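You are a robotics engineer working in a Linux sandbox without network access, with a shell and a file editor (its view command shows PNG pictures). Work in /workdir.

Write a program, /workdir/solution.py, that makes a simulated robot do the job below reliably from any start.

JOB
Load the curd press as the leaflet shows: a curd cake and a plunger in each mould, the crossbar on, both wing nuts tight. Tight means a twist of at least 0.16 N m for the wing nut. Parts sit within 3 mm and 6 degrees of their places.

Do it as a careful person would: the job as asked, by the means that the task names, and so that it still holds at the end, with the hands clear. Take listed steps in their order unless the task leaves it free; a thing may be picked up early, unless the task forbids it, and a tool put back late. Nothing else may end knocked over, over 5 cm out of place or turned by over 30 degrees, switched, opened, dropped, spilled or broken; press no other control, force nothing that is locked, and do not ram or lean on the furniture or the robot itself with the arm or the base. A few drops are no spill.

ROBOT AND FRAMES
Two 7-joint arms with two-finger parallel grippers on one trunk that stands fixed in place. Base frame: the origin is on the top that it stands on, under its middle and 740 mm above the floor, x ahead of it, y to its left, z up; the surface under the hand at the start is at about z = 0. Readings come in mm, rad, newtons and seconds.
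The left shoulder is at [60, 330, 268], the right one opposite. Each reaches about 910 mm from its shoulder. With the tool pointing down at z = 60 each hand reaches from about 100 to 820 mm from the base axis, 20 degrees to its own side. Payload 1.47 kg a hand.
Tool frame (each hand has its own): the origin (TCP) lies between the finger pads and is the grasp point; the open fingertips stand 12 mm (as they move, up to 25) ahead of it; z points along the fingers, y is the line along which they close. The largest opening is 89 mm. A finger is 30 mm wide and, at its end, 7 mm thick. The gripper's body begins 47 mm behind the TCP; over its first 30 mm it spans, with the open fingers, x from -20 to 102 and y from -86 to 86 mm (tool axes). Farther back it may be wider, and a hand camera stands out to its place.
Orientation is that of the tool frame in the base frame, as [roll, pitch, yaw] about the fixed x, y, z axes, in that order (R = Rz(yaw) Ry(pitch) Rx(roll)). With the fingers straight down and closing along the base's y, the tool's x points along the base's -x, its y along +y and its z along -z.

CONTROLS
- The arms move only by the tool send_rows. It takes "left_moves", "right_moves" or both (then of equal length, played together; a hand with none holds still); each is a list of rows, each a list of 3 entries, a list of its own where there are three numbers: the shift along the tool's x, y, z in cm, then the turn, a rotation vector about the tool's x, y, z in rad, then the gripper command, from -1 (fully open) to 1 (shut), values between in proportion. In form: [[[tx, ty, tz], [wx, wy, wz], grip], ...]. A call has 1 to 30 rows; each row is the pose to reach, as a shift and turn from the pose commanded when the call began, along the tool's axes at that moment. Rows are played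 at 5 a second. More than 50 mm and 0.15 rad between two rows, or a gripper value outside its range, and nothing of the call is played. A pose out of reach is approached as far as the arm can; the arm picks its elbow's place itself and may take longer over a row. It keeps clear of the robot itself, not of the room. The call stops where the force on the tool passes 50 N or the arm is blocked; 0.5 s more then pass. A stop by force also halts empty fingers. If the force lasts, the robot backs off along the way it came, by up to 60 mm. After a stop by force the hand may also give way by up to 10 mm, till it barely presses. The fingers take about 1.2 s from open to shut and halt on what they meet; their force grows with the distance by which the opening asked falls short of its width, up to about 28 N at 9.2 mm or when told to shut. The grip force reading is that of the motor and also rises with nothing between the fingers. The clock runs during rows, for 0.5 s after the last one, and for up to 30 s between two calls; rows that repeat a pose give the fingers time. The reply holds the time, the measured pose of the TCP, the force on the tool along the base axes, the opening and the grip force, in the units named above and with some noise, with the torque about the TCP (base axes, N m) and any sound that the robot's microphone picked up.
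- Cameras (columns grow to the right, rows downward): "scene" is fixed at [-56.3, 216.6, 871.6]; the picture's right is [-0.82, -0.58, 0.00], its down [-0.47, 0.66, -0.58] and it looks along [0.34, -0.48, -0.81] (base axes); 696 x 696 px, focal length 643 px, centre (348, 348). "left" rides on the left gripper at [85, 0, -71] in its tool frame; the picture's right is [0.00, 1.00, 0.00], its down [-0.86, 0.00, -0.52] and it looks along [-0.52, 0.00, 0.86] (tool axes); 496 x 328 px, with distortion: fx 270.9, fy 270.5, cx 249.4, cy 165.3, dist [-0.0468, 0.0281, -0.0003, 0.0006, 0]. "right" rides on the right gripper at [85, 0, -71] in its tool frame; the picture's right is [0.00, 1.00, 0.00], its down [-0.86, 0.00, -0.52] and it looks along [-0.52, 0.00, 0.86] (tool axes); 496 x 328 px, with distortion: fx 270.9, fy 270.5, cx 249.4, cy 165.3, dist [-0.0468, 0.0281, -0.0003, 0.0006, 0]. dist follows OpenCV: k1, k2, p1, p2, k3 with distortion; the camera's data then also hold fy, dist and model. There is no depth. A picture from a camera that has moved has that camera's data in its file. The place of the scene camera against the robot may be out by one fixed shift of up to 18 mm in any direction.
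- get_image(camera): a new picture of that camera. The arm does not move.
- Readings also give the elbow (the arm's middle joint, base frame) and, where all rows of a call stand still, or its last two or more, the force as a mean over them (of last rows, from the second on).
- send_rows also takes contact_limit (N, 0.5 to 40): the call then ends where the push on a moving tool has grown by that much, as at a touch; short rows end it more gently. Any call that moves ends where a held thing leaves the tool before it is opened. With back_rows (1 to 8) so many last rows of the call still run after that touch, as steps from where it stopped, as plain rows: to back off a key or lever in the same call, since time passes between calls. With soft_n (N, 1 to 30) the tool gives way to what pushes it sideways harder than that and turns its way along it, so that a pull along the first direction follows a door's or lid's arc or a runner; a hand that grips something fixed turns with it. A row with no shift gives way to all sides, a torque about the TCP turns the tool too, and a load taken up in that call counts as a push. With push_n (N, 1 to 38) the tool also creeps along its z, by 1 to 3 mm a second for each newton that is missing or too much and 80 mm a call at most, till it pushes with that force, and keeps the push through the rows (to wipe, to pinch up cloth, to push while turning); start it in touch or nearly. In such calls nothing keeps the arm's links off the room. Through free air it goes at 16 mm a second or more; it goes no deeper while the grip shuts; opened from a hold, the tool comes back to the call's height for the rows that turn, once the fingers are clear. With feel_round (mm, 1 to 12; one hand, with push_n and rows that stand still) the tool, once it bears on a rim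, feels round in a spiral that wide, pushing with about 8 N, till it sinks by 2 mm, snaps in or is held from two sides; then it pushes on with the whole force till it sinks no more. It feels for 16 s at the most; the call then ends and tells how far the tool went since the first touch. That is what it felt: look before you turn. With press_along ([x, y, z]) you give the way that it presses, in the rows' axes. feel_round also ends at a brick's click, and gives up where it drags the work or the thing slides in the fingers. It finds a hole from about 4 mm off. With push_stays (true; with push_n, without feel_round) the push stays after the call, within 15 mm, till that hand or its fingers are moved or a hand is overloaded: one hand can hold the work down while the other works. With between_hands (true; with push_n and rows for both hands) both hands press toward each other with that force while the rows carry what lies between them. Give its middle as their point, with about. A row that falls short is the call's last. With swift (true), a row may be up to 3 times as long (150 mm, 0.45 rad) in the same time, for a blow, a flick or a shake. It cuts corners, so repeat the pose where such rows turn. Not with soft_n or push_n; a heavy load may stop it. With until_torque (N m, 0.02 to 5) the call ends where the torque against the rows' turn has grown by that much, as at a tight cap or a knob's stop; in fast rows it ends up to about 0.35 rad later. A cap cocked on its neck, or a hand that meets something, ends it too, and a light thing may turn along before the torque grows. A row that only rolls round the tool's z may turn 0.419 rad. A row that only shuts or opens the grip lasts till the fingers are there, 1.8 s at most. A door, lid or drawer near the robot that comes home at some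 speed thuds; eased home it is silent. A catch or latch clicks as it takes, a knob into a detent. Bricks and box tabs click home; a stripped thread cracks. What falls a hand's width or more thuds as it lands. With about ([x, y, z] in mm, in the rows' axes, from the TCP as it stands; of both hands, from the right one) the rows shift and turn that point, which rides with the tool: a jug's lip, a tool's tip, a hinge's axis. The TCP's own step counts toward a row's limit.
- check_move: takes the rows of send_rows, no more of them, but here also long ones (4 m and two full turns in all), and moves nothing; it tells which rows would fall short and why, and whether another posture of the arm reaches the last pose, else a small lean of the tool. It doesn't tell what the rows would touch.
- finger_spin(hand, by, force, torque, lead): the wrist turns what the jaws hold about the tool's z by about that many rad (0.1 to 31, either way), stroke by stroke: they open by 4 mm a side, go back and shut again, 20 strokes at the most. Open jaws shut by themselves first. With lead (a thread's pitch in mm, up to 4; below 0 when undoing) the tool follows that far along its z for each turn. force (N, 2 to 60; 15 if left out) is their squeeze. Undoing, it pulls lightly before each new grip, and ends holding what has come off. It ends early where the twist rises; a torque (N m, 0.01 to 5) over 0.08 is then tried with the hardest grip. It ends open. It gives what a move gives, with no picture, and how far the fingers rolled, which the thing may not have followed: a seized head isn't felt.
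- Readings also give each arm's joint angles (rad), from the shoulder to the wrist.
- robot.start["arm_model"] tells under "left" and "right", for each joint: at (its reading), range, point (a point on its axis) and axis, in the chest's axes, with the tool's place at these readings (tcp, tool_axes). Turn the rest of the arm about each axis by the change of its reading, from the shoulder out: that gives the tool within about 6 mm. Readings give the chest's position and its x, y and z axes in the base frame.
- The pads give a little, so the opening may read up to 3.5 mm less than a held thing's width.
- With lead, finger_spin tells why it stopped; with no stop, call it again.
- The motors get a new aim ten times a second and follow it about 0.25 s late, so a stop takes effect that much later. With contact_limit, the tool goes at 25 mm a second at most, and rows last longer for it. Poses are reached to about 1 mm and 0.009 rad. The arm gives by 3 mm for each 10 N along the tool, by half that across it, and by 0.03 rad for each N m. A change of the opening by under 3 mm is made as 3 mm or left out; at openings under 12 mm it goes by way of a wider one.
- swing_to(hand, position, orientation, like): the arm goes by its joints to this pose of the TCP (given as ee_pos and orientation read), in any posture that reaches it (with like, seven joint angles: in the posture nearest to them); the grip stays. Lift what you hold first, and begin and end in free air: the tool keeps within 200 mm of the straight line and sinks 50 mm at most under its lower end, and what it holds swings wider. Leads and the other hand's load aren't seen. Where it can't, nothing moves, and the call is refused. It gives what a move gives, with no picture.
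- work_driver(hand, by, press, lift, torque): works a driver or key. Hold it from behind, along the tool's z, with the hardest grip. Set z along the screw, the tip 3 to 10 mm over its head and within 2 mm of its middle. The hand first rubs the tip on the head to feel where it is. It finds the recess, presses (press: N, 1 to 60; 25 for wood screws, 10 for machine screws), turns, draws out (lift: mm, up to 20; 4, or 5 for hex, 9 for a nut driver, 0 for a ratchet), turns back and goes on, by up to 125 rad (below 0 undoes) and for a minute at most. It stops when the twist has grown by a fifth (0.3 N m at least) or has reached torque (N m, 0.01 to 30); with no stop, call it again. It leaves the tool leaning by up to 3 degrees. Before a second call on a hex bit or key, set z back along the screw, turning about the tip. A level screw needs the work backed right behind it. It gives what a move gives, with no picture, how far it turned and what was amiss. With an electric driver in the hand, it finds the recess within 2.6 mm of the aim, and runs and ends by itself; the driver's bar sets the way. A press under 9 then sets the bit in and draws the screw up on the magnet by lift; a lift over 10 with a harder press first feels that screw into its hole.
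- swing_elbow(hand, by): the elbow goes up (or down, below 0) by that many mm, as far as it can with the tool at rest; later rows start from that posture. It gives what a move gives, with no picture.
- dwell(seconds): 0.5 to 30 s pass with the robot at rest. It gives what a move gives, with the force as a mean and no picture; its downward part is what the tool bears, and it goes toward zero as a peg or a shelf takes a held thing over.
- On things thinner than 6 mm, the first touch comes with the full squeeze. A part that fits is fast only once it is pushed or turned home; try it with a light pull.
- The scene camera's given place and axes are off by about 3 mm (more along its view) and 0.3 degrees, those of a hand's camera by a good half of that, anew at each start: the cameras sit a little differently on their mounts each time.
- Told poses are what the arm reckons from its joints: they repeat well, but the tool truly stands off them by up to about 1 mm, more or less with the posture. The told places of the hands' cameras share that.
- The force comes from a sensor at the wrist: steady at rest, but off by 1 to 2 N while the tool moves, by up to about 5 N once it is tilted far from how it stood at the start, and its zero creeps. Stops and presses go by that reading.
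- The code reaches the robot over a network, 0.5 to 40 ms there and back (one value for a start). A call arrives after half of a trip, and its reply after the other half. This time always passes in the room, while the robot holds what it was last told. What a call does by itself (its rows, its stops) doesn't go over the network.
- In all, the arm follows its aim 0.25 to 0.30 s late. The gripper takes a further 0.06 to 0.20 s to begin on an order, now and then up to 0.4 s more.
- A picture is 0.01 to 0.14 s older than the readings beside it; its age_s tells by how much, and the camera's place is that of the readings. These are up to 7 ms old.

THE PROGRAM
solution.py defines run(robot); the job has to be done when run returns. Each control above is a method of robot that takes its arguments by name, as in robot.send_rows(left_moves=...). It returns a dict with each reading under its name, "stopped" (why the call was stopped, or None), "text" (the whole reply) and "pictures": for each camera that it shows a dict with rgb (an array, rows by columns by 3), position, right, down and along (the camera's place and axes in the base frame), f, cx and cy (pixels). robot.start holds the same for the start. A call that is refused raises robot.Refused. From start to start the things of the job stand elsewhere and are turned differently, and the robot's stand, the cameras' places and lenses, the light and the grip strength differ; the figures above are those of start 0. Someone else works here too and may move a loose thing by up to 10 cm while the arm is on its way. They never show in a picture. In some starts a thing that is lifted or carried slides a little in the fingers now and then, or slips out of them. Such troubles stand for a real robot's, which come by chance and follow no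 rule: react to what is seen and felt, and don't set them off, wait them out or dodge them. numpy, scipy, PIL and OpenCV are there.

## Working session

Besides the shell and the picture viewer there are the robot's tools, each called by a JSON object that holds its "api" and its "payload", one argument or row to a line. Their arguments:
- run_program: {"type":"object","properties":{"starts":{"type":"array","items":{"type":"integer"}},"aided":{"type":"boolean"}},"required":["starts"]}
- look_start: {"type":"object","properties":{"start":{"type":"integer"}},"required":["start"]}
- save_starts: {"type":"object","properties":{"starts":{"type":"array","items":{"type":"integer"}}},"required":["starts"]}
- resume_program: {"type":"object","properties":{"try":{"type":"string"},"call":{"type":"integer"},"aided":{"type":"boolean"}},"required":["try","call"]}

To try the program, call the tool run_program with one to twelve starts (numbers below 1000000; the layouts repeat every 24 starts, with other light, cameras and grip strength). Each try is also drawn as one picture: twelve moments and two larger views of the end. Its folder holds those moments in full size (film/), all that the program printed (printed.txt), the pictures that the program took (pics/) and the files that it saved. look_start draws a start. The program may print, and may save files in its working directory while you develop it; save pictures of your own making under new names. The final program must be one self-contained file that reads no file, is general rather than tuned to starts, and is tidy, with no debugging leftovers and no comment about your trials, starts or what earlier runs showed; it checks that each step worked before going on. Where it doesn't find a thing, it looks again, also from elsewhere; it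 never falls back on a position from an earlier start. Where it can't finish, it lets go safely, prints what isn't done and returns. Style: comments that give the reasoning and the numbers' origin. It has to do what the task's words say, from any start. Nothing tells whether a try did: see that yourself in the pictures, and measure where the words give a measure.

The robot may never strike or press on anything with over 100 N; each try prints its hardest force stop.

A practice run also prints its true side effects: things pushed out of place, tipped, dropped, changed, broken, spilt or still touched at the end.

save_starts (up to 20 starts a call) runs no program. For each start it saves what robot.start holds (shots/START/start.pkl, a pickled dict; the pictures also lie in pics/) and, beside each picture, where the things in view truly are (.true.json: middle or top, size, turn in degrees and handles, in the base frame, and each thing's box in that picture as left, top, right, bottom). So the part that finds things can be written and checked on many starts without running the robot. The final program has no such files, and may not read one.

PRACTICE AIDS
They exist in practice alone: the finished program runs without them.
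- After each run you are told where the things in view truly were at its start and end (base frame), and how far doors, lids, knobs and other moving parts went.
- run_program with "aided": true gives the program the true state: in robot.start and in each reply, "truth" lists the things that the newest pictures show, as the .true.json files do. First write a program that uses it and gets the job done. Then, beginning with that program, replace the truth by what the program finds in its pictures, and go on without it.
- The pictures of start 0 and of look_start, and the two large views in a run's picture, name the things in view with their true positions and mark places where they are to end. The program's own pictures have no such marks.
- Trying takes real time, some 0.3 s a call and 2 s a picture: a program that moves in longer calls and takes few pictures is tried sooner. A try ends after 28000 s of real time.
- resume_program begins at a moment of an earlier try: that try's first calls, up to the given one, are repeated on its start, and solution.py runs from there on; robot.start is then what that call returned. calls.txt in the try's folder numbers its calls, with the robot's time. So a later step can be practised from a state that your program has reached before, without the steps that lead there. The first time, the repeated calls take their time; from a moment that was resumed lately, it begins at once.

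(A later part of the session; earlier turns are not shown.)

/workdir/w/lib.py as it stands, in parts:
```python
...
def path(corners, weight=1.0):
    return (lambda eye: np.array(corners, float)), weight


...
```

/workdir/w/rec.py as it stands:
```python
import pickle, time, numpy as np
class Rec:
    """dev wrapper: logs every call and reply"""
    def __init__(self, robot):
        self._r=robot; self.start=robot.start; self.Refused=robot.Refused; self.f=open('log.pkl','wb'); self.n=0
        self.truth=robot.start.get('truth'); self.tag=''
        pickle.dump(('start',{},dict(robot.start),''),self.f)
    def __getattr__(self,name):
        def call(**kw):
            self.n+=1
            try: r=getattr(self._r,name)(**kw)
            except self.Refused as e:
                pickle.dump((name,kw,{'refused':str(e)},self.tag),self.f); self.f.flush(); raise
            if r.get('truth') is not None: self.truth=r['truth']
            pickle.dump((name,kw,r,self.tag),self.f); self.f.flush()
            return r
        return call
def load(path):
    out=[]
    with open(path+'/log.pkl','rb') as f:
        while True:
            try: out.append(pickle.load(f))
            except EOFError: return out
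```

{"api": "run_program", "payload": {
  "starts": [0,2,3,4,5,6,8,9,10,11,14,17],
  "aided": true
}}

```text
start 0: the program ran to its end; ended at 1117 s after 724 calls; force stops 0; side effects: none; picture: runs/033_start0/film.png
truly, at the start (base frame, mm): curd press base middle [243.0, -258.0, 75.0], turned -79.0 degrees; slotted curd mould middle [262.0, -437.0, 41.0], turned -94.0 degrees; curd cake middle [288.0, -60.0, 31.0], turned 180.0 degrees; slotted curd mould middle [398.0, -522.0, 31.0], turned 76.0 degrees; curd cake middle [288.0, 24.0, 31.0], turned 180.0 degrees; wooden plunger middle [291.0, -522.0, 36.0], turned 170.0 degrees; press crossbar middle [154.0, 20.0, 27.0], turned -90.0 degrees; wing nut middle [260.0, 91.0, 21.0], turned 156.0 degrees; wing nut middle [210.0, 9.0, 21.0], turned -160.0 degrees; curd press leaflet middle [510.0, -245.0, 133.0], turned -89.0 degrees; cream dairy board middle [230.0, 20.0, 9.0], turned 180.0 degrees; red painted board middle [265.0, -500.0, 5.0], turned 0.0 degrees
truly, at the end (base frame, mm): curd press base middle [244.0, -256.0, 75.0], turned -80.0 degrees; slotted curd mould middle [251.0, -299.0, 57.0], turned -69.0 degrees; curd cake middle [252.0, -300.0, 47.0], turned 147.0 degrees; wooden plunger middle [252.0, -300.0, 94.0], turned 70.0 degrees; slotted curd mould middle [237.0, -214.0, 57.0], turned 116.0 degrees; curd cake middle [238.0, -213.0, 47.0], turned 138.0 degrees; wooden plunger middle [237.0, -214.0, 94.0], turned -152.0 degrees; press crossbar middle [245.0, -256.0, 129.0], turned 100.0 degrees; wing nut middle [227.0, -158.0, 148.0], turned 100.0 degrees; wing nut middle [261.0, -355.0, 148.0], turned 135.0 degrees; noodle machine crank middle [324.0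, 544.0, 187.0], turned to 0.0 degrees (shut 0.0, open 360.0); noodle tray middle [310.0, 600.0, 113.0], turned 0.0 degrees; red painted board middle [265.0, -500.0, 5.0], turned 0.0 degrees
truly, parts that move: noodle machine crank turns from 0 (shut) to 360 (open) degrees: 0 at the start, 0 to 0 on the way, 0 at the end
mould: the mould is not where it was
cake: the right arm was stopped (right hand): the held thing left the tool; the commanded pose is now the measured one
cake: the cake is not where it was
nut: send_rows was refused (row 1 steps farther than a row can; nothing moved)
nut: the fingers did not close on the wing nut's hub
nut: send_rows was refused (row 1 steps farther than a row can; nothing moved)
The press is loaded and both wing nuts are tight.
clock 1116.8 real 1542

start 2: the program ran to its end; ended at 867 s after 572 calls; force stops 0; side effects: none; picture: runs/033_start2/film.png
truly, at the start (base frame, mm): curd press base middle [239.0, -255.0, 75.0], turned -77.0 degrees; slotted curd mould middle [218.0, -450.0, 41.0], turned 0.0 degrees; curd cake middle [362.0, 56.0, 21.0], turned -26.0 degrees; wooden plunger middle [218.0, -548.0, 36.0], turned 0.0 degrees; slotted curd mould middle [302.0, -468.0, 41.0], turned 124.0 degrees; curd cake middle [290.0, -7.0, 31.0], turned 94.0 degrees; wooden plunger middle [312.0, -548.0, 36.0], turned 0.0 degrees; press crossbar middle [154.0, 20.0, 27.0], turned -90.0 degrees; wing nut middle [257.0, 67.0, 21.0], turned 114.0 degrees; wing nut middle [224.0, 4.0, 21.0], turned 13.0 degrees; curd press leaflet middle [502.0, -294.0, 133.0], turned -95.0 degrees; cream dairy board middle [230.0, 20.0, 9.0], turned -180.0 degrees
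truly, at the end (base frame, mm): curd press base middle [239.0, -253.0, 75.0], turned -77.0 degrees; slotted curd mould middle [250.0, -295.0, 57.0], turned 13.0 degrees; curd cake middle [230.0, -210.0, 47.0], turned -85.0 degrees; wooden plunger middle [250.0, -295.0, 94.0], turned 43.0 degrees; slotted curd mould middle [230.0, -211.0, 57.0], turned 165.0 degrees; curd cake middle [250.0, -295.0, 47.0], turned 68.0 degrees; wooden plunger middle [230.0, -211.0, 94.0], turned 58.0 degrees; press crossbar middle [240.0, -254.0, 129.0], turned -77.0 degrees; wing nut middle [216.0, -156.0, 148.0], turned 94.0 degrees; wing nut middle [262.0, -351.0, 148.0], turned -56.0 degrees; noodle machine crank middle [324.0, 544.0, 187.0], turned to 0.0 degrees (shut 0.0, open 360.0); noodle tray middle [310.0, 600.0, 113.0], turned 0.0 degrees; red painted board middle [265.0, -500.0, 5.0], turned 0.0 degrees
truly, parts that move: noodle machine crank turns from 0 (shut) to 360 (open) degrees: 0 at the start, 0 to 0 on the way, 0 at the end
mould: swing_to was refused (it found no way there; nothing moved)
cake: the right arm was stopped (right hand): the held thing left the tool; the commanded pose is now the measured one
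The press is loaded and both wing nuts are tight.
clock 867.2 real 1175

start 3: the program ran to its end; ended at 402 s after 308 calls; force stops 0; side effects: none; picture: runs/033_start3/film.png
truly, at the start (base frame, mm): curd press base middle [204.0, 158.0, 75.0], turned -25.0 degrees; slotted curd mould middle [213.0, -41.0, 41.0], turned -7.0 degrees; curd cake middle [277.0, 314.0, 31.0], turned -97.0 degrees; wooden plunger middle [225.0, -140.0, 36.0], turned -4.0 degrees; slotted curd mould middle [306.0, -51.0, 41.0], turned -7.0 degrees; curd cake middle [278.0, 427.0, 31.0], turned -55.0 degrees; wooden plunger middle [295.0, -149.0, 36.0], turned -7.0 degrees; press crossbar middle [157.0, 411.0, 27.0], turned -87.0 degrees; wing nut middle [213.0, 492.0, 21.0], turned -87.0 degrees; wing nut middle [219.0, 382.0, 21.0], turned -87.0 degrees; noodle machine crank middle [324.0, 944.0, 187.0], turned to 0.0 degrees (shut 0.0, open 360.0); noodle tray middle [310.0, 1000.0, 113.0], turned 0.0 degrees
truly, at the end (base frame, mm): curd press base middle [204.0, 158.0, 75.0], turned -25.0 degrees; slotted curd mould middle [243.0, 139.0, 57.0], turned -3.0 degrees; curd cake middle [244.0, 140.0, 47.0], turned -121.0 degrees; wooden plunger middle [225.0, -140.0, 36.0], turned -4.0 degrees; slotted curd mould middle [164.0, 176.0, 57.0], turned -47.0 degrees; curd cake middle [161.0, 176.0, 94.0], turned -122.0 degrees; press crossbar middle [157.0, 411.0, 27.0], turned -87.0 degrees; wing nut middle [213.0, 492.0, 21.0], turned -87.0 degrees; wing nut middle [219.0, 382.0, 21.0], turned -87.0 degrees; noodle machine crank middle [324.0, 944.0, 187.0], turned to 0.0 degrees (shut 0.0, open 360.0)
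truly, parts that move: noodle machine crank turns from 0 (shut) to 360 (open) degrees: 0 at the start, 0 to 0 on the way, 0 at the end
cake: the left hand did not get through to [154. 190. 155.]
cake: the mould is not where it was
cake: the mould is not where it was
cake: the mould is not where it was
cake: the mould is not where it was
cake: the mould is not where it was
Not done: cake, plunger, plunger, bar, nut, nut.
clock 402.1 real 530

start 4: the program ran to its end; ended at 760 s after 547 calls; force stops 0; side effects: none; picture: runs/033_start4/film.png
truly, at the start (base frame, mm): curd press base middle [216.0, -257.0, 75.0], turned -87.0 degrees; slotted curd mould middle [238.0, -436.0, 41.0], turned -103.0 degrees; curd cake middle [213.0, -72.0, 31.0], turned 12.0 degrees; wooden plunger middle [218.0, -548.0, 36.0], turned 0.0 degrees; slotted curd mould middle [331.0, -471.0, 41.0], turned 5.0 degrees; curd cake middle [276.0, 30.0, 31.0], turned 176.0 degrees; wooden plunger middle [312.0, -548.0, 36.0], turned 0.0 degrees; wing nut middle [257.0, 95.0, 21.0], turned -33.0 degrees; curd press leaflet middle [499.0, -256.0, 133.0], turned -83.0 degrees; red painted board middle [265.0, -500.0, 5.0], turned 0.0 degrees; cream dairy board middle [218.0, 30.0, 9.0], turned 176.0 degrees
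truly, at the end (base frame, mm): curd press base middle [216.0, -257.0, 75.0], turned -87.0 degrees; slotted curd mould middle [219.0, -300.0, 57.0], turned -101.0 degrees; curd cake middle [218.0, -302.0, 47.0], turned -56.0 degrees; wooden plunger middle [218.0, -548.0, 36.0], turned 0.0 degrees; slotted curd mould middle [215.0, -215.0, 57.0], turned 68.0 degrees; curd cake middle [216.0, -217.0, 47.0], turned 139.0 degrees; wooden plunger middle [312.0, -548.0, 36.0], turned 0.0 degrees; press crossbar middle [142.0, 35.0, 27.0], turned -94.0 degrees; wing nut middle [257.0, 95.0, 21.0], turned -33.0 degrees; noodle machine crank middle [324.0, 544.0, 187.0], turned to 0.0 degrees (shut 0.0, open 360.0); noodle tray middle [310.0, 600.0, 113.0], turned 0.0 degrees; red painted board middle [265.0, -500.0, 5.0], turned 0.0 degrees
truly, parts that move: noodle machine crank turns from 0 (shut) to 360 (open) degrees: 0 at the start, 0 to 0 on the way, 0 at the end
cake: the right hand did not get through to [ 201. -225.  147.]
cake: the right hand did not get through to [ 201. -224.  149.]
cake: the right hand did not get through to [ 201. -224.  146.]
cake: the right hand did not get through to [ 195. -226.  173.]
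cake: no cake is in reach
cake: no cake is in reach
Not done: cake, plunger, plunger, bar, nut, nut.
clock 759.9 real 970

start 5: the program ran to its end; ended at 1252 s after 865 calls; force stops 0; side effects: none; picture: runs/033_start5/film.png
truly, at the start (base frame, mm): curd press base middle [277.0, -268.0, 75.0], turned -89.0 degrees; slotted curd mould middle [253.0, -450.0, 41.0], turned -116.0 degrees; curd cake middle [392.0, -295.0, 21.0], turned -117.0 degrees; wooden plunger middle [268.0, -548.0, 36.0], turned 0.0 degrees; slotted curd mould middle [362.0, -450.0, 41.0], turned 0.0 degrees; curd cake middle [306.0, 66.0, 31.0], turned 7.0 degrees; wooden plunger middle [346.0, -554.0, 36.0], turned 52.0 degrees; press crossbar middle [193.0, 17.0, 27.0], turned -86.0 degrees; wing nut middle [239.0, 76.0, 21.0], turned 123.0 degrees; wing nut middle [330.0, -8.0, 21.0], turned -19.0 degrees; curd press leaflet middle [551.0, -257.0, 133.0], turned -91.0 degrees; cream dairy board middle [269.0, 22.0, 9.0], turned -176.0 degrees
truly, at the end (base frame, mm): curd press base middle [278.0, -268.0, 75.0], turned -89.0 degrees; slotted curd mould middle [278.0, -226.0, 57.0], turned -82.0 degrees; curd cake middle [279.0, -310.0, 47.0], turned -176.0 degrees; wooden plunger middle [281.0, -312.0, 94.0], turned 106.0 degrees; slotted curd mould middle [280.0, -312.0, 57.0], turned 5.0 degrees; curd cake middle [279.0, -226.0, 47.0], turned -37.0 degrees; wooden plunger middle [278.0, -226.0, 94.0], turned 38.0 degrees; press crossbar middle [278.0, -269.0, 129.0], turned -89.0 degrees; wing nut middle [41.0, -159.0, 7.0], turned -57.0 degrees; wing nut middle [280.0, -368.0, 148.0], turned -73.0 degrees; noodle machine crank middle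 [374.0, 544.0, 187.0], turned to 0.0 degrees (shut 0.0, open 360.0); noodle tray middle [360.0, 600.0, 113.0], turned 0.0 degrees
truly, parts that move: noodle machine crank turns from 0 (shut) to 360 (open) degrees: 0 at the start, 0 to 0 on the way, 0 at the end
mould: the mould is not where it was
cake: the cake has slid so far that the fingers would be in the way
cake: the cake has slid so far that the fingers would be in the way
cake: the cake has slid so far that the fingers would be in the way
cake: the cake has slid so far that the fingers would be in the way
cake: the cake has slid so far that the fingers would be in the way
nut: the nut does not sit in its place
nut: the nut is not where it was
nut: the nut is not where it was
nut: the nut is not where it was
nut: the nut is not where it was
nut: the nut is not where it was
Not done: nut.
clock 1251.7 real 1533

start 6: the program ran to its end; ended at 694 s after 459 calls; force stops 0; side effects: none; picture: runs/033_start6/film.png
truly, at the start (base frame, mm): curd press base middle [193.0, -261.0, 75.0], turned -87.0 degrees; slotted curd mould middle [218.0, -450.0, 41.0], turned 0.0 degrees; curd cake middle [312.0, -337.0, 21.0], turned 129.0 degrees; wooden plunger middle [218.0, -548.0, 36.0], turned 0.0 degrees; slotted curd mould middle [302.0, -437.0, 41.0], turned -170.0 degrees; curd cake middle [277.0, 26.0, 31.0], turned -174.0 degrees; wooden plunger middle [312.0, -548.0, 36.0], turned 0.0 degrees; press crossbar middle [145.0, 7.0, 27.0], turned -84.0 degrees; wing nut middle [201.0, 25.0, 21.0], turned -68.0 degrees; wing nut middle [259.0, 86.0, 21.0], turned 115.0 degrees; curd press leaflet middle [525.0, -255.0, 133.0], turned -98.0 degrees; red painted board middle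 [265.0, -500.0, 5.0], turned 0.0 degrees; cream dairy board middle [220.0, 15.0, 9.0], turned -174.0 degrees
truly, at the end (base frame, mm): curd press base middle [193.0, -261.0, 75.0], turned -87.0 degrees; slotted curd mould middle [195.0, -303.0, 57.0], turned 85.0 degrees; curd cake middle [195.0, -303.0, 47.0], turned 130.0 degrees; wooden plunger middle [218.0, -548.0, 36.0], turned 0.0 degrees; slotted curd mould middle [191.0, -218.0, 57.0], turned -78.0 degrees; curd cake middle [196.0, -303.0, 89.0], turned -141.0 degrees; wooden plunger middle [312.0, -548.0, 36.0], turned 0.0 degrees; press crossbar middle [145.0, 7.0, 27.0], turned -84.0 degrees; wing nut middle [201.0, 25.0, 21.0], turned -68.0 degrees; wing nut middle [259.0, 86.0, 21.0], turned 115.0 degrees; noodle machine crank middle [324.0, 544.0, 187.0], turned to 0.0 degrees (shut 0.0, open 360.0); noodle tray middle [310.0, 600.0, 113.0], turned 0.0 degrees; red painted board middle [265.0, -500.0, 5.0], turned 0.0 degrees
truly, parts that move: noodle machine crank turns from 0 (shut) to 360 (open) degrees: 0 at the start, 0 to 0 on the way, 0 at the end
mould: swing_to was refused (it found no way there; nothing moved)
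cake: the right hand did not get through to [ 181. -297.  127.]
cake: the cake does not sit in its place
cake: no cake is in reach
cake: no cake is in reach
cake: no cake is in reach
cake: no cake is in reach
Not done: cake, cake, plunger, plunger, bar, nut, nut.
clock 694.1 real 870

start 8: the program ran to its end; ended at 625 s after 435 calls; force stops 0; side effects: none; picture: runs/033_start8/film.png
truly, at the start (base frame, mm): curd press base middle [212.0, -247.0, 75.0], turned -92.0 degrees; slotted curd mould middle [205.0, -448.0, 41.0], turned 164.0 degrees; curd cake middle [332.0, -76.0, 27.0], turned 84.0 degrees; wooden plunger middle [224.0, -557.0, 36.0], turned 4.0 degrees; slotted curd mould middle [311.0, -453.0, 41.0], turned 4.0 degrees; curd cake middle [279.0, 44.0, 31.0], turned 178.0 degrees; wooden plunger middle [318.0, -550.0, 36.0], turned 4.0 degrees; press crossbar middle [145.0, 46.0, 27.0], turned -92.0 degrees; wing nut middle [201.0, 71.0, 21.0], turned 146.0 degrees; wing nut middle [203.0, 11.0, 21.0], turned -92.0 degrees; curd press leaflet middle [485.0, -266.0, 133.0], turned -91.0 degrees; cream dairy board middle [221.0, 42.0, 9.0], turned 178.0 degrees; red painted board middle [268.0, -506.0, 5.0], turned 4.0 degrees
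truly, at the end (base frame, mm): curd press base middle [212.0, -247.0, 75.0], turned -92.0 degrees; slotted curd mould middle [210.0, -290.0, 57.0], turned -124.0 degrees; curd cake middle [336.0, -80.0, 27.0], turned 92.0 degrees; wooden plunger middle [224.0, -557.0, 36.0], turned 4.0 degrees; slotted curd mould middle [214.0, -204.0, 57.0], turned 62.0 degrees; curd cake middle [214.0, -202.0, 47.0], turned 174.0 degrees; wooden plunger middle [318.0, -550.0, 36.0], turned 4.0 degrees; press crossbar middle [145.0, 46.0, 27.0], turned -92.0 degrees; wing nut middle [201.0, 71.0, 21.0], turned 146.0 degrees; wing nut middle [203.0, 11.0, 21.0], turned -92.0 degrees; noodle machine crank middle [324.0, 544.0, 187.0], turned to 0.0 degrees (shut 0.0, open 360.0); noodle tray middle [310.0, 600.0, 113.0], turned 0.0 degrees; red painted board middle [268.0, -506.0, 5.0], turned 4.0 degrees
truly, parts that move: noodle machine crank turns from 0 (shut) to 360 (open) degrees: 0 at the start, 0 to 0 on the way, 0 at the end
cake: the right hand did not get through to [ 198. -214.  129.]
cake: swing_to was refused (it found no way there; nothing moved)
cake: swing_to was refused (it found no way there; nothing moved)
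cake: swing_to was refused (it found no way there; nothing moved)
cake: swing_to was refused (it found no way there; nothing moved)
cake: swing_to was refused (it found no way there; nothing moved)
cake: swing_to was refused (it found no way there; nothing moved)
Not done: cake, plunger, plunger, bar, nut, nut.
clock 625.0 real 827

start 9: the program ran to its end; ended at 288 s after 184 calls; force stops 0; side effects: none; picture: runs/033_start9/film.png
truly, at the start (base frame, mm): curd press base middle [197.0, -243.0, 75.0], turned -90.0 degrees; slotted curd mould middle [174.0, -425.0, 38.0], turned -163.0 degrees; curd cake middle [346.0, -366.0, 21.0], turned 177.0 degrees; wooden plunger middle [218.0, -548.0, 36.0], turned 0.0 degrees; slotted curd mould middle [312.0, -450.0, 41.0], turned 0.0 degrees; curd cake middle [290.0, 53.0, 31.0], turned 167.0 degrees; wooden plunger middle [312.0, -548.0, 36.0], turned 0.0 degrees; press crossbar middle [154.0, 20.0, 27.0], turned -90.0 degrees; wing nut middle [219.0, 90.0, 21.0], turned -51.0 degrees; wing nut middle [247.0, -6.0, 21.0], turned -162.0 degrees; red painted board middle [265.0, -500.0, 5.0], turned 0.0 degrees; curd press leaflet middle [523.0, -249.0, 133.0], turned -96.0 degrees; cream dairy board middle [230.0, 20.0, 9.0], turned 180.0 degrees
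truly, at the end (base frame, mm): curd press base middle [197.0, -243.0, 75.0], turned -90.0 degrees; slotted curd mould middle [174.0, -425.0, 38.0], turned -163.0 degrees; curd cake middle [346.0, -366.0, 21.0], turned 177.0 degrees; wooden plunger middle [218.0, -548.0, 36.0], turned 0.0 degrees; slotted curd mould middle [198.0, -286.0, 57.0], turned 75.0 degrees; curd cake middle [290.0, 53.0, 31.0], turned 167.0 degrees; wooden plunger middle [312.0, -548.0, 36.0], turned 0.0 degrees; press crossbar middle [154.0, 20.0, 27.0], turned -90.0 degrees; wing nut middle [219.0, 90.0, 21.0], turned -51.0 degrees; wing nut middle [247.0, -6.0, 21.0], turned -162.0 degrees; red painted board middle [265.0, -500.0, 5.0], turned 0.0 degrees
truly, parts that move: noodle machine crank turns from 0 (shut) to 360 (open) degrees: 0 at the start, 0 to 0 on the way, 0 at the end
mould: no mould is in reach
mould: no mould is in reach
mould: no mould is in reach
mould: no mould is in reach
mould: no mould is in reach
mould: no mould is in reach
Not done: mould, cake, cake, plunger, plunger, bar, nut, nut.
clock 288.1 real 385

start 10: the program ran to its end; ended at 574 s after 422 calls; force stops 0; side effects: none; picture: runs/033_start10/film.png
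truly, at the start (base frame, mm): curd press base middle [205.0, -247.0, 75.0], turned -85.0 degrees; slotted curd mould middle [218.0, -450.0, 41.0], turned 0.0 degrees; curd cake middle [338.0, -143.0, 21.0], turned 111.0 degrees; wooden plunger middle [235.0, -559.0, 36.0], turned -158.0 degrees; slotted curd mould middle [341.0, -452.0, 41.0], turned -36.0 degrees; curd cake middle [288.0, 24.0, 31.0], turned -180.0 degrees; wooden plunger middle [312.0, -548.0, 36.0], turned 0.0 degrees; press crossbar middle [154.0, 20.0, 27.0], turned -90.0 degrees; wing nut middle [232.0, 66.0, 21.0], turned -115.0 degrees; wing nut middle [214.0, -12.0, 21.0], turned -90.0 degrees; curd press leaflet middle [531.0, -260.0, 133.0], turned -89.0 degrees; cream dairy board middle [230.0, 20.0, 9.0], turned -180.0 degrees
truly, at the end (base frame, mm): curd press base middle [205.0, -247.0, 75.0], turned -85.0 degrees; slotted curd mould middle [208.0, -290.0, 57.0], turned 81.0 degrees; curd cake middle [210.0, -289.0, 47.0], turned 120.0 degrees; wooden plunger middle [209.0, -289.0, 94.0], turned -36.0 degrees; slotted curd mould middle [202.0, -204.0, 57.0], turned -17.0 degrees; curd cake middle [200.0, -203.0, 47.0], turned 160.0 degrees; wooden plunger middle [202.0, -204.0, 94.0], turned 95.0 degrees; press crossbar middle [206.0, -248.0, 129.0], turned -85.0 degrees; wing nut middle [232.0, 66.0, 21.0], turned -115.0 degrees; wing nut middle [214.0, -347.0, 156.0], turned 125.0 degrees; noodle machine crank middle [324.0, 544.0, 187.0], turned to 0.0 degrees (shut 0.0, open 360.0); noodle tray middle [310.0, 600.0, 113.0], turned 0.0 degrees; red painted board middle [265.0, -500.0, 5.0], turned 0.0 degrees
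truly, parts that move: noodle machine crank turns from 0 (shut) to 360 (open) degrees: 0 at the start, 0 to 0 on the way, 0 at the end
cake: the cake has slid so far that the fingers would be in the way
nut: the hand has no room to turn the wing nut
nut: the hand has no room to turn the wing nut
nut: the hand has no room to turn the wing nut
nut: the hand has no room to turn the wing nut
nut: the hand has no room to turn the wing nut
nut: the hand has no room to turn the wing nut
Not done: nut, nut.
clock 574.3 real 765

start 11: the program ran to its end; ended at 1148 s after 770 calls; force stops 0; side effects: none; picture: runs/033_start11/film.png
truly, at the start (base frame, mm): curd press base middle [205.0, -248.0, 75.0], turned -93.0 degrees; slotted curd mould middle [218.0, -450.0, 41.0], turned 0.0 degrees; curd cake middle [327.0, -95.0, 26.0], turned 144.0 degrees; wooden plunger middle [218.0, -548.0, 36.0], turned 0.0 degrees; slotted curd mould middle [329.0, -441.0, 41.0], turned -60.0 degrees; curd cake middle [252.0, 61.0, 31.0], turned -43.0 degrees; wooden plunger middle [312.0, -548.0, 36.0], turned 0.0 degrees; press crossbar middle [124.0, 16.0, 27.0], turned -89.0 degrees; wing nut middle [183.0, 95.0, 21.0], turned -89.0 degrees; wing nut middle [184.0, -15.0, 21.0], turned -89.0 degrees; curd press leaflet middle [520.0, -297.0, 133.0], turned -91.0 degrees; cream dairy board middle [200.0, 17.0, 9.0], turned -179.0 degrees; red painted board middle [265.0, -500.0, 5.0], turned 0.0 degrees
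truly, at the end (base frame, mm): curd press base middle [205.0, -248.0, 75.0], turned -93.0 degrees; slotted curd mould middle [204.0, -292.0, 57.0], turned 69.0 degrees; wooden plunger middle [223.0, -497.0, 29.0], turned -72.0 degrees; slotted curd mould middle [207.0, -205.0, 57.0], turned -21.0 degrees; curd cake middle [204.0, -292.0, 47.0], turned 50.0 degrees; wooden plunger middle [207.0, -205.0, 94.0], turned 87.0 degrees; press crossbar middle [124.0, 16.0, 27.0], turned -89.0 degrees; wing nut middle [183.0, 95.0, 21.0], turned -89.0 degrees; wing nut middle [184.0, -15.0, 21.0], turned -89.0 degrees; noodle machine crank middle [324.0, 544.0, 187.0], turned to 0.0 degrees (shut 0.0, open 360.0); noodle tray middle [310.0, 600.0, 113.0], turned 0.0 degrees; red painted board middle [265.0, -500.0, 5.0], turned 0.0 degrees
truly, parts that move: noodle machine crank turns from 0 (shut) to 360 (open) degrees: 0 at the start, 0 to 0 on the way, 0 at the end
mould: the mould sits askew in the fingers
mould: the mould slipped out
cake: the cake is not where it was
cake: the right hand did not get through to [ 196. -299.  138.]
cake: the right hand did not get through to [ 194. -308.  128.]
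plunger: the right arm was stopped (right hand): the held thing left the tool; the commanded pose is now the measured one
plunger: no plunger is in reach
plunger: no plunger is in reach
plunger: no plunger is in reach
plunger: no plunger is in reach
plunger: no plunger is in reach
Not done: plunger, bar, nut, nut.
clock 1147.8 real 1408

start 14: the program ran to its end; ended at 862 s after 560 calls; force stops 0; side effects: none; picture: runs/033_start14/film.png
truly, at the start (base frame, mm): curd press base middle [230.0, -254.0, 75.0], turned -95.0 degrees; slotted curd mould middle [218.0, -450.0, 41.0], turned 0.0 degrees; curd cake middle [356.0, -94.0, 26.0], turned 61.0 degrees; wooden plunger middle [235.0, -558.0, 36.0], turned -59.0 degrees; slotted curd mould middle [312.0, -450.0, 41.0], turned 0.0 degrees; curd cake middle [287.0, 25.0, 31.0], turned -180.0 degrees; wooden plunger middle [312.0, -548.0, 36.0], turned 0.0 degrees; press crossbar middle [153.0, 20.0, 27.0], turned -90.0 degrees; wing nut middle [257.0, 85.0, 21.0], turned -9.0 degrees; wing nut middle [213.0, -12.0, 21.0], turned -90.0 degrees; curd press leaflet middle [536.0, -271.0, 133.0], turned -83.0 degrees; cream dairy board middle [229.0, 20.0, 9.0], turned -180.0 degrees; red painted board middle [265.0, -500.0, 5.0], turned 0.0 degrees
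truly, at the end (base frame, mm): curd press base middle [230.0, -253.0, 75.0], turned -96.0 degrees; slotted curd mould middle [226.0, -295.0, 57.0], turned 39.0 degrees; curd cake middle [225.0, -296.0, 47.0], turned 84.0 degrees; wooden plunger middle [227.0, -294.0, 94.0], turned 24.0 degrees; slotted curd mould middle [235.0, -210.0, 57.0], turned 85.0 degrees; curd cake middle [236.0, -211.0, 47.0], turned 145.0 degrees; wooden plunger middle [236.0, -209.0, 94.0], turned 85.0 degrees; press crossbar middle [231.0, -254.0, 129.0], turned -96.0 degrees; wing nut middle [220.0, -353.0, 148.0], turned -121.0 degrees; wing nut middle [240.0, -154.0, 148.0], turned -169.0 degrees; noodle machine crank middle [324.0, 544.0, 187.0], turned to 0.0 degrees (shut 0.0, open 360.0); noodle tray middle [310.0, 600.0, 113.0], turned 0.0 degrees; red painted board middle [265.0, -500.0, 5.0], turned 0.0 degrees
truly, parts that move: noodle machine crank turns from 0 (shut) to 360 (open) degrees: 0 at the start, 0 to 0 on the way, 0 at the end
mould: the mould is not where it was
The press is loaded and both wing nuts are tight.
clock 861.9 real 1203

start 17: the program ran to its end; ended at 772 s after 504 calls; force stops 0; side effects: none; picture: runs/033_start17/film.png
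truly, at the start (base frame, mm): curd press base middle [225.0, -255.0, 75.0], turned -90.0 degrees; slotted curd mould middle [190.0, -442.0, 41.0], turned -152.0 degrees; curd cake middle [347.0, -122.0, 21.0], turned -119.0 degrees; wooden plunger middle [222.0, -544.0, 36.0], turned -2.0 degrees; slotted curd mould middle [403.0, -508.0, 31.0], turned -91.0 degrees; wooden plunger middle [316.0, -547.0, 36.0], turned -2.0 degrees; press crossbar middle [168.0, 28.0, 27.0], turned -90.0 degrees; wing nut middle [234.0, 45.0, 21.0], turned 164.0 degrees; wing nut middle [228.0, -5.0, 21.0], turned -90.0 degrees; curd press leaflet middle [499.0, -245.0, 133.0], turned -91.0 degrees; cream dairy board middle [244.0, 27.0, 9.0], turned 180.0 degrees; red painted board middle [270.0, -497.0, 5.0], turned -2.0 degrees
truly, at the end (base frame, mm): curd press base middle [225.0, -255.0, 75.0], turned -90.0 degrees; slotted curd mould middle [225.0, -298.0, 57.0], turned -90.0 degrees; curd cake middle [224.0, -297.0, 47.0], turned -163.0 degrees; wooden plunger middle [222.0, -544.0, 36.0], turned -2.0 degrees; slotted curd mould middle [225.0, -212.0, 57.0], turned -13.0 degrees; curd cake middle [227.0, -212.0, 47.0], turned -63.0 degrees; wooden plunger middle [316.0, -547.0, 36.0], turned -2.0 degrees; press crossbar middle [168.0, 28.0, 27.0], turned -90.0 degrees; wing nut middle [234.0, 45.0, 21.0], turned 164.0 degrees; wing nut middle [228.0, -5.0, 21.0], turned -90.0 degrees; noodle machine crank middle [324.0, 544.0, 187.0], turned to 0.0 degrees (shut 0.0, open 360.0); noodle tray middle [310.0, 600.0, 113.0], turned 0.0 degrees; red painted board middle [270.0, -497.0, 5.0], turned -2.0 degrees
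truly, parts that move: noodle machine crank turns from 0 (shut) to 360 (open) degrees: 0 at the start, 0 to 0 on the way, 0 at the end
cake: the cake will not go on
cake: no cake is in reach
cake: no cake is in reach
cake: no cake is in reach
cake: no cake is in reach
cake: no cake is in reach
Not done: cake, plunger, plunger, bar, nut, nut.
clock 771.6 real 951
```

```bash
cd /workdir; cat > w/tr.py <<'E'
import sys,re
# tr.py run before after [max] : context round the TROUBLE lines
d=sys.argv[1]; B=int(sys.argv[2]); A=int(sys.argv[3]); M=int(sys.argv[4]) if len(sys.argv)>4 else 99; skip=int(sys.argv[5]) if len(sys.argv)>5 else 0
L=[re.sub(r' +',' ',re.sub(r' r\d+\]',']',l.rstrip())) for l in open(f'runs/{d}/dev.txt') if 'place press' not in l or 'sh0.2' in l or 'sh0.3' in l]
show=set(); n=0; last=-9
for i,l in enumerate(L):
    if 'TROUBLE' in l and i>last+3:
        n+=1; last=i
        if skip<n<=M: show|=set(range(max(0,i-B),min(len(L),i+A+1)))
p=-1; print('==',d)
for i in sorted(show):
    if i>p+1: print('...')
    print(L[i][:165]); p=i
E
python3 w/tr.py 033_start3 14 3 2; python3 w/tr.py 033_start4 12 1 2
```

```text
== 033_start3
...
[176 235s] place mould n1 sh0.67 [163.8 175.2 25.6] d[-0.2 -0. -0. ] t0.2 y20.2 | err[-0.2 -0.7 -0.4] t0 y-46.0
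[179 238s] held cake n1 sh0.50 [164. 175.4 97.2] d[0. 0.3 -0.3] t0.3 y-54.9 | err[-1.1 0.4 -1.8] t0 y-140.0 w45.2 inhand[-1.1 0.1 48.6]
[179 238s] held cake n1 sh0.51 [164. 175.4 97.6] d[-0. 0.4 0.1] t0.5 y-54.9 | err[-0.9 0.2 -1.4] t0 y-140.0 w45.2 inhand[-1.1 0.2 48.2]
[179 238s] held cake n1 sh0.51 [164. 175.4 97.7] d[-0. 0.3 0.2] t0.6 y-54.9 | err[-0.9 0.2 -1.3] t0 y-140.0 w45.2 inhand[-1.1 0.2 48.1]
[179 238s] place mould n1 sh0.65 [163.9 175.6 25.5] d[-0.1 0.4 -0.1] t0.2 y20.2 | err[-0.1 -0.3 -0.5] t0 y-46.0
[181 242s] line {'contact_limit': 3} short 0.0 [164.7 175.1 113.6] goal [164.5 174.7 113.8] F [-0.1 -0.6 -0.2]
[183 243s] held cake n1 sh0.24 [163.9 175.7 64.1] d[-0.4 -0.1 -1.1] t0.3 y-54.8 | err[-1.2 0.7 -2.9] t0 y-140.0 w45.2 inhand[-1.2 0.5 49.7]
[183 243s] held cake n1 sh0.39 [161.2 181.3 65.5] d[-3. 5.6 0.3] t7.3 y-54.8 | err[-2.3 4.1 -1.6] t0 y-140.0 w45.2 inhand[-7.4 -0.6 48.2]
[183 243s] held cake n1 sh0.75 [158.3 184.2 70.2] d[-5.9 8.4 5. ] t26.7 y-54.6 | err[-1.2 1.5 1. ] t0 y-140.0 w45.2 inhand[-11.3 0.1 43.5]
[186 247s] held cake n1 sh0.10 [159.4 180.3 97.7] d[2.1 -3.8 -5.1] t27.2 y-54.8 | err[1. -2.6 -3.6] t0 y-140.0 w45.2 inhand[-7. 0.6 48.6]
[186 247s] held cake n1 sh0.76 [159.7 180.2 94.6] d[2.4 -3.9 -8.3] t27.5 y-54.8 | err[1.3 -2.7 -6.8] t0 y-140.0 w45.2 inhand[-6.8 0.4 51.8]
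[186 247s] held cake n1 sh0.79 [156.6 184.8 83. ] d[-0.8 0.7 -19.8] t26.8 y-54.8 | err[-2. 2. -18.2] t0 y-140.0 w45.2 inhand[-12.3 0.4 63.3]
[186 247s] place mould n1 sh0.61 [163.8 175.4 25.5] d[-0.1 0.2 -0.1] t0.2 y20.2 | err[-0.1 -0.5 -0.5] t0 y-46.0
[194 255s] line {} short 7.2 [155.7 187.5 153.8] goal [154. 189.7 154.9] F [-0.1 -0.8 -0.9]
[194 255s] put TROUBLE the left hand did not get through to [154. 190. 155.]
[200 268s] line {'contact_limit': 3} short 2.8 [277.5 426.6 56.3] goal [277.4 426.7 53.6] F [-0.2 -0.6 -0.6] stopped in row 15 (left hand): the force on the tool cha
[203 273s] clear_hand ok
[221 296s] survey [('press', [203.0, 158.0, 0.0], 0), ('leaflet', [483.0, 149.0, 135.0], 60), ('bar', [156.0, 411.0, 18.0], 5), ('plunger', [225.0, -139.0, 13.0], 1)
...
[250 338s] held cake n1 sh0.63 [159.9 176. 67.9] d[-4.5 1. 2.1] t17.8 y-10.0 | err[1.2 -0.1 -0.1] t2 y-124.0 w45.2 inhand[-6.4 0.2 45.9]
[253 341s] held cake n1 sh0.46 [163.7 175.9 102.8] d[3.6 -0.4 2.8] t17.8 y-10.0 | err[5.1 -1.3 2.8] t2 y-124.0 w45.2 inhand[-2.6 -0. 43.3]
[253 341s] held cake n1 sh0.50 [163.7 175.9 100.4] d[3.6 -0.4 0.4] t11.6 y-10.1 | err[2.9 -0.9 0.9] t2 y-124.0 w45.2 inhand[-2.7 -0. 45.7]
[253 341s] held cake n1 sh0.68 [165.3 175.5 107.7] d[5.2 -0.8 7.8] t25.2 y-10.0 | err[9.1 -2. 6.7] t2 y-124.0 w45.2 inhand[-0.8 0. 38.4]
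[253 341s] place mould n1 sh0.63 [163.5 175.3 25.5] d[-0.4 0.1 -0.1] t0.2 y20.2 | err[-0.5 -0.6 -0.5] t0 y-46.0
[255 345s] line {'contact_limit': 3} short 0.0 [147.3 178.4 117.7] goal [146.7 178.2 117.6] F [-0.2 -1.7 -0.6]
[257 346s] held cake n1 sh0.67 [164.1 175.4 82.9] d[0.1 -0. -0.3] t0.2 y-10.1 | err[5.1 -1.6 9.9] t27 y-122.0 w45.2 inhand[-0.9 0.1 38.7]
[257 346s] held cake n1 sh0.80 [167.1 174.6 87.8] d[3.1 -0.8 4.6] t0.9 y-10.1 | err[7.8 -2.3 14.8] t27 y-122.0 w45.2 inhand[4.2 0.2 35.8]
[257 346s] held cake n1 sh0.80 [167.1 174.6 87.9] d[3.1 -0.8 4.6] t0.9 y-10.1 | err[7.8 -2.3 14.8] t27 y-122.0 w45.2 inhand[4.2 0.2 35.8]
[262 351s] check cake n1 sh0.48 [170.2 173.8 26.6] d[6.1 -2.5 0.6] t1.7 y-10.0 | err[ 8.7 -1.8 -46.4] t24 y-122.0
[264 353s] put ok
[268 357s] take mould n1 sh0.49 [148.3 173.2 40.7] d[-15.6 -2. 15.1] t13.5 y20.5 | err[-8.5 -1.6 13.9] t0 y-47.0
[268 357s] take mould n1 sh0.47 [148.7 173.3 41.5] d[0.3 0.1 0.8] t13.6 y20.5 | err[-8.2 -1.5 14.6] t0 y-47.0
[271 360s] take mould n1 sh0.25 [141. 172.7 41.7] d[-7.8 -0.6 0. ] t21.4 y-11.2 | err[-11.8 -2.3 13.6] t0 y-47.0
[271 360s] centre_cake TROUBLE the mould is not where it was
[274 364s] clear_hand ok
[278 368s] take mould n1 sh0.43 [142. 176.7 46.4] d[1. 4. 4.7] t24.8 y-9.8 | err[-9.1 -0.3 17.6] t0 y-47.0
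[278 368s] take mould n1 sh0.50 [141.5 176. 47.1] d[-0.5 -0.7 0.7] t25.5 y-10.2 | err[-9.2 -0.7 18.1] t0 y-47.0
== 033_start4
...
[190 264s] held cake n1 sh0.59 [216.6 -213.4 97.4] d[1. 0.9 -1.2] t4.8 y32.8 | err[-0.9 0.7 -1.7] t0 y116.0 w44.5 inhand[0.5 -1. 50.8]
[190 264s] held cake n1 sh0.59 [216.6 -213.4 97.3] d[1. 0.9 -1.3] t4.9 y32.8 | err[-0.9 0.7 -1.8] t0 y116.0 w44.5 inhand[0.4 -1. 50.9]
[190 264s] place mould n1 sh0.78 [215.5 -213.9 25.7] d[-0.3 -0.3 0.2] t0.4 y-57.2 | err[0.4 0.9 -0.3] t0 y67.0
[192 268s] line {'contact_limit': 3} short 0.0 [ 216.6 -214.6 114.3] goal [ 216.4 -214.5 114.3] F [-0.3 0.1 -1.2]
[194 270s] held cake n1 sh0.33 [215.4 -214.6 67.7] d[-0.5 -0.6 3.7] t0.2 y32.8 | err[-0.6 0.4 2.7] t0 y116.0 w44.5 inhand[-1.2 -0.8 46.8]
[194 270s] held cake n1 sh0.39 [216.9 -213.7 63.8] d[1. 0.3 -0.3] t4.6 y32.8 | err[-0.5 0.4 -1.3] t0 y116.0 w44.5 inhand[0.5 -0.7 50.7]
[194 270s] held cake n1 sh0.51 [213.1 -216.1 66.1] d[-2.8 -2. 2.1] t16.3 y32.8 | err[2.1 2.2 0.3] t0 y116.0 w44.5 inhand[-3.9 -0.8 48.4]
[197 273s] held cake n1 sh0.42 [214.3 -214.9 102.1] d[1.7 1.2 1.2] t16.3 y32.8 | err[3.3 3.3 1.3] t0 y116.0 w44.5 inhand[-1.8 -0.9 47.2]
[197 273s] held cake n1 sh0.72 [210.1 -217.7 93.4] d[-2.6 -1.5 -7.5] t25.9 y32.7 | err[1.8 2.4 -8.7] t0 y116.0 w44.5 inhand[-6.9 -0.9 55.9]
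[197 273s] held cake n1 sh0.72 [208.1 -218.9 88.1] d[-4.5 -2.7 -12.8] t25.5 y32.7 | err[-0.3 1. -14. ] t0 y116.0 w44.5 inhand[-9.2 -1. 61.2]
[197 273s] place mould n1 sh0.78 [215.5 -213.9 25.6] d[-0.3 -0.3 0.1] t0.4 y-57.2 | err[0.4 0.9 -0.4] t0 y67.0
[205 280s] line {} short 4.0 [ 202.1 -223.1 146.8] goal [ 200.6 -224.6 146.8] F [ 0. 0.2 -1.9]
[205 280s] put TROUBLE the right hand did not get through to [ 201. -225. 147.]
[208 285s] EVENT clear_hand swing_to [] stopped (right hand): the held thing left the tool; the commanded pose is now th [ 282.6 -149.3 247.3] 44.5
...
[249 341s] held cake n1 sh0.55 [216.3 -213.5 97.3] d[0.3 0.5 -1.1] t3.7 y32.8 | err[-0.8 0.8 -0.8] t180 y136.0 w44.5 inhand[-0.3 -0.9 50. ]
[249 341s] held cake n1 sh0.55 [216.1 -213.7 96.4] d[0.1 0.4 -2. ] t4.3 y32.8 | err[-1.2 0.5 -1.7] t180 y136.0 w44.5 inhand[-0.6 -0.9 50.9]
[249 341s] place mould n1 sh0.77 [215.7 -213.9 25.7] d[-0.2 -0.2 0.1] t0.4 y-57.2 | err[0.6 1. -0.3] t0 y67.0
[251 346s] line {'contact_limit': 3} short 0.0 [ 217. -213.9 114.3] goal [ 216.9 -214. 114.3] F [-0.4 -0.3 -1.2]
[253 347s] held cake n1 sh0.30 [215.1 -214.5 67.5] d[-0.8 -0.8 2.6] t0.0 y32.8 | err[-0.9 0.5 1.5] t180 y136.0 w44.5 inhand[-2. -0.6 46.8]
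[253 347s] held cake n1 sh0.39 [215.8 -214.1 64.9] d[-0.1 -0.4 0.1] t2.7 y32.8 | err[-1. 0.3 -1.1] t180 y136.0 w44.5 inhand[-1.2 -0.6 49.4]
[253 347s] held cake n1 sh0.55 [211.3 -216.9 67.4] d[-4.6 -3.2 2.6] t19.2 y32.8 | err[1.1 1.8 0.3] t180 y136.0 w44.5 inhand[-6.5 -0.7 46.8]
[256 350s] held cake n1 sh0.32 [213.3 -215.8 98.9] d[2.4 1.2 -2.1] t19.2 y32.8 | err[3.1 3. -1.3] t180 y136.0 w44.5 inhand[-3.8 -0.4 49. ]
[256 350s] held cake n1 sh0.72 [210.5 -217.4 93.5] d[-0.4 -0.3 -7.6] t26.6 y32.7 | err[2.4 2.7 -7.7] t180 y136.0 w44.5 inhand[-7.1 -0.7 54.4]
[256 350s] held cake n1 sh0.74 [209.1 -218.2 90.3] d[-1.8 -1.2 -10.8] t26.6 y32.7 | err[ 1. 1.9 -11. ] t180 y136.0 w44.5 inhand[-8.7 -0.7 57.6]
[256 350s] place mould n1 sh0.76 [215.8 -213.9 25.5] d[0. -0.3 0. ] t0.4 y-57.2 | err[0.7 0.9 -0.5] t0 y67.0
[264 358s] line {} short 5.0 [ 203.1 -223.1 148.5] goal [ 201. -224.2 148.9] F [ 0.2 0.5 -1.3]
[264 358s] put TROUBLE the right hand did not get through to [ 201. -224. 149.]
[269 369s] line {'contact_limit': 3} short 3.0 [ 338.9 -146.8 48. ] goal [ 338.9 -146.7 44.9] F [ 0. 0.2 -0.7] stopped in row 14 (right hand): the force on the tool 
```

```bash
cd /workdir; cat > w/slips.py <<'E'
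import sys,glob; sys.path.insert(0,'w')
from rec import load
import numpy as np
for d in sorted(glob.glob('runs/'+sys.argv[1]+'_*')):
    L=load(d); last=None
    for i,(n,kw,r,tag) in enumerate(L):
        if 'clock' not in r or n=='start': continue
        s='left' if 'left_moves' in kw or kw.get('hand')=='left' else 'right' if n!='dwell' else s
        heard=[l for l in r['text'].split('\n') if l.startswith('heard')]
        if 'left the' in (r['stopped'] or '') or heard:
            rows=kw.get(s+'_moves')
            if rows and len(rows)==1 and not any(rows[0][0]) and not heard or (rows and len(rows)==1 and np.abs(rows[0][0]).max()<1e-6 and not heard): continue
            print(d[5:],i,tag,n,'from',np.round(last[s+'_ee_pos']).tolist(),last[s+'_gripper_width'],last[s+'_finger_force'],'to',np.round(r[s+'_ee_pos']).tolist(),r[s+'_gripper_width'],r[s+'_finger_force'],f"dt{r['clock']-last['clock']:.1f}",heard,'STOP' if r['stopped'] else '')
        last=r
E
python3 w/slips.py 033
```

```text
033_start0 205 put cake swing_to from [290.0, 24.0, 233.0] 44.9 2.7 to [283.0, -162.0, 233.0] 44.5 2.5 dt3.2 [] STOP
033_start11 123 fetch mould send_rows from [218.0, -448.0, 99.0] 58.5 25.9 to [218.0, -447.0, 176.0] 29.1 1.4 dt1.4 [] STOP
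033_start11 524 put plunger swing_to from [221.0, -548.0, 240.0] 22.7 28.1 to [259.0, -400.0, 244.0] 0.0 20.4 dt2.4 ['heard: thud'] STOP
033_start17 226 clear_hand send_rows from [216.0, -197.0, 220.0] 44.4 3.5 to [216.0, -197.0, 220.0] 58.4 0.1 dt1.3 ['heard: thud'] 
033_start2 143 put cake swing_to from [290.0, -6.0, 232.0] 44.0 3.7 to [316.0, -74.0, 233.0] 44.0 2.7 dt2.6 [] STOP
033_start4 208 clear_hand swing_to from [202.0, -224.0, 239.0] 44.5 3.1 to [283.0, -149.0, 247.0] 44.5 2.9 dt2.0 [] STOP
033_start4 209 clear_hand send_rows from [283.0, -149.0, 247.0] 44.5 2.9 to [283.0, -149.0, 248.0] 58.5 0.1 dt1.2 ['heard: thud'] 
033_start6 161 clear_hand send_rows from [191.0, -302.0, 224.0] 44.8 3.4 to [191.0, -302.0, 224.0] 58.4 0.1 dt1.3 ['heard: thud'] 
```

```bash
cd /workdir; python3 w/tr.py 033_start0 5 1 6 1 | grep -v survey; python3 w/tr.py 033_start2 3 1 1| grep -v survey; python3 w/tr.py 033_start6 3 1 1| grep -v survey;  python3 w/tr.py 033_start8 3 1 2 1| grep -v survey
```

```text
== 033_start0
...
[202 288s] fetch ok
[204 289s] held cake n1 sh0.55 [290.8 24.6 184.3] d[0.7 0.6 -0.4] t0.0 y150.6 | err[1.8 -0.4 -0.7] t0 y-180.0 w44.9 inhand[-0.2 0.8 48.5]
[204 289s] held cake n1 sh0.64 [291.1 24.4 184.4] d[1. 0.5 -0.3] t1.6 y150.6 | err[1.6 -0.3 -0.6] t0 y-180.0 w44.9 inhand[-0.6 0.8 48.4]
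[204 289s] held cake n1 sh0.64 [291.1 24.4 184.4] d[1. 0.5 -0.3] t1.6 y150.6 | err[1.6 -0.3 -0.6] t0 y-180.0 w44.9 inhand[-0.6 0.8 48.4]
[205 293s] EVENT put cake swing_to [] stopped (right hand): the held thing left the tool; the commanded pose is now th [ 282.9 -162.2 232.6] 44.5
[205 293s] put TROUBLE the right arm was stopped (right hand): the held thing left the tool; the commanded pose is now the measured one
[210 302s] line {'contact_limit': 3} short 4.4 [289.5 24.1 58.4] goal [289.7 24. 54.1] F [-0.2 0.1 -0.8] stopped in row 15 (right hand): the force on the tool change
...
[230 328s] plan ('cake', (-43, 0, 26)) right [289.9 24.8 9.1] yaw 150 [ 1.8 0.7 -1.3 1.6 -2.5 -1.4 1. ]
[234 337s] take cake n1 sh0.85 [296.5 19.9 3.8] d[6.5 -4.9 -5.3] t10.4 y-90.5 | err[5.5 -2.7 -6.5] t0 y-175.0
[234 337s] take cake n1 sh0.88 [297.8 18.7 3.5] d[1.3 -1.3 -0.4] t12.8 y-90.8 | err[6.2 -3.4 -7. ] t0 y-175.0
[237 340s] take cake n1 sh0.30 [295.1 20.3 7. ] d[-3. 1.8 3.8] t8.8 y150.3 | err[4.5 -2.7 -3.3] t0 y-175.0
[237 340s] fetch TROUBLE the cake is not where it was
[240 345s] clear_hand ok
...
[546 798s] check nut n1 sh0.65 [226. -159.5 145.8] d[0. -0.2 0.5] t0.5 y-79.2 | err[0.9 0.5 0.3] t0 y101.0
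[546 798s] put ok
[550 802s] tighten nut n1 sh0.67 [226.3 -159.1 145.3] d[0.3 0.4 -0.5] t0.6 y-79.2 | err[1.2 0.9 -0.2] t0 y101.0
[552 810s] line {'contact_limit': 5} short 0.0 [ 226. -159.2 166.6] goal [ 226.3 -159. 166.9] F [-0.4 0.1 0.1]
[553 812s] twist 101 0.02 54.3
[561 826s] call TROUBLE send_rows was refused (row 1 steps farther than a row can; nothing moved)
[561 826s] tighten TROUBLE send_rows was refused (row 1 steps farther than a row can; nothing moved)
[564 830s] clear_hand ok
[570 839s] tighten nut n1 sh0.52 [226.4 -159.1 144.5] d[0.1 -0. -0.7] t0.5 y-74.8 | err[1.3 -0.1 0. ] t0 y-150.0
[572 847s] line {'contact_limit': 5} short 0.0 [ 226.4 -158.9 167.1] goal [ 226.7 -158.8 166.9] F [-0.3 0.1 -0.1]
[573 848s] twist 105 0.02 54.3
[574 850s] tighten TROUBLE the fingers did not close on the wing nut's hub
[577 854s] clear_hand ok
[582 861s] tighten nut n1 sh0.54 [226.3 -159.2 144.5] d[-0. -0.1 -0. ] t0.6 y-121.2 | err[1.3 -0.1 -0. ] t0 y-150.0
[584 870s] line {'contact_limit': 5} short 0.0 [ 226.4 -158.8 166.8] goal [ 226.6 -158.9 166.9] F [-0.2 0.3 0. ]
[585 872s] twist 59 0.01 54.3
[593 886s] call TROUBLE send_rows was refused (row 1 steps farther than a row can; nothing moved)
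[593 886s] tighten TROUBLE send_rows was refused (row 1 steps farther than a row can; nothing moved)
== 033_start2
[23 25s] call TROUBLE swing_to was refused (it found no way there; nothing moved)
== 033_start6
[23 25s] call TROUBLE swing_to was refused (it found no way there; nothing moved)
== 033_start8
...
[241 331s] held cake n1 sh0.68 [325.7 -78.2 184.1] d[-0.1 -0.7 -0.3] t18.9 y148.7 | err[0.4 -1.4 -0. ] t20 y84.0 w44.8 inhand[-0.7 -0.6 48.2]
[241 331s] held cake n1 sh0.68 [325.8 -78.3 184. ] d[0.1 -0.8 -0.4] t18.2 y148.8 | err[0.4 -1.3 -0. ] t20 y84.0 w44.8 inhand[-0.9 -0.6 48.3]
[241 331s] held cake n1 sh0.68 [325.8 -78.3 184. ] d[0.1 -0.8 -0.4] t18.2 y148.8 | err[0.4 -1.3 -0. ] t20 y84.0 w44.8 inhand[-0.9 -0.6 48.3]
[243 334s] call TROUBLE swing_to was refused (it found no way there; nothing moved)
[243 334s] put TROUBLE swing_to was refused (it found no way there; nothing moved)
```

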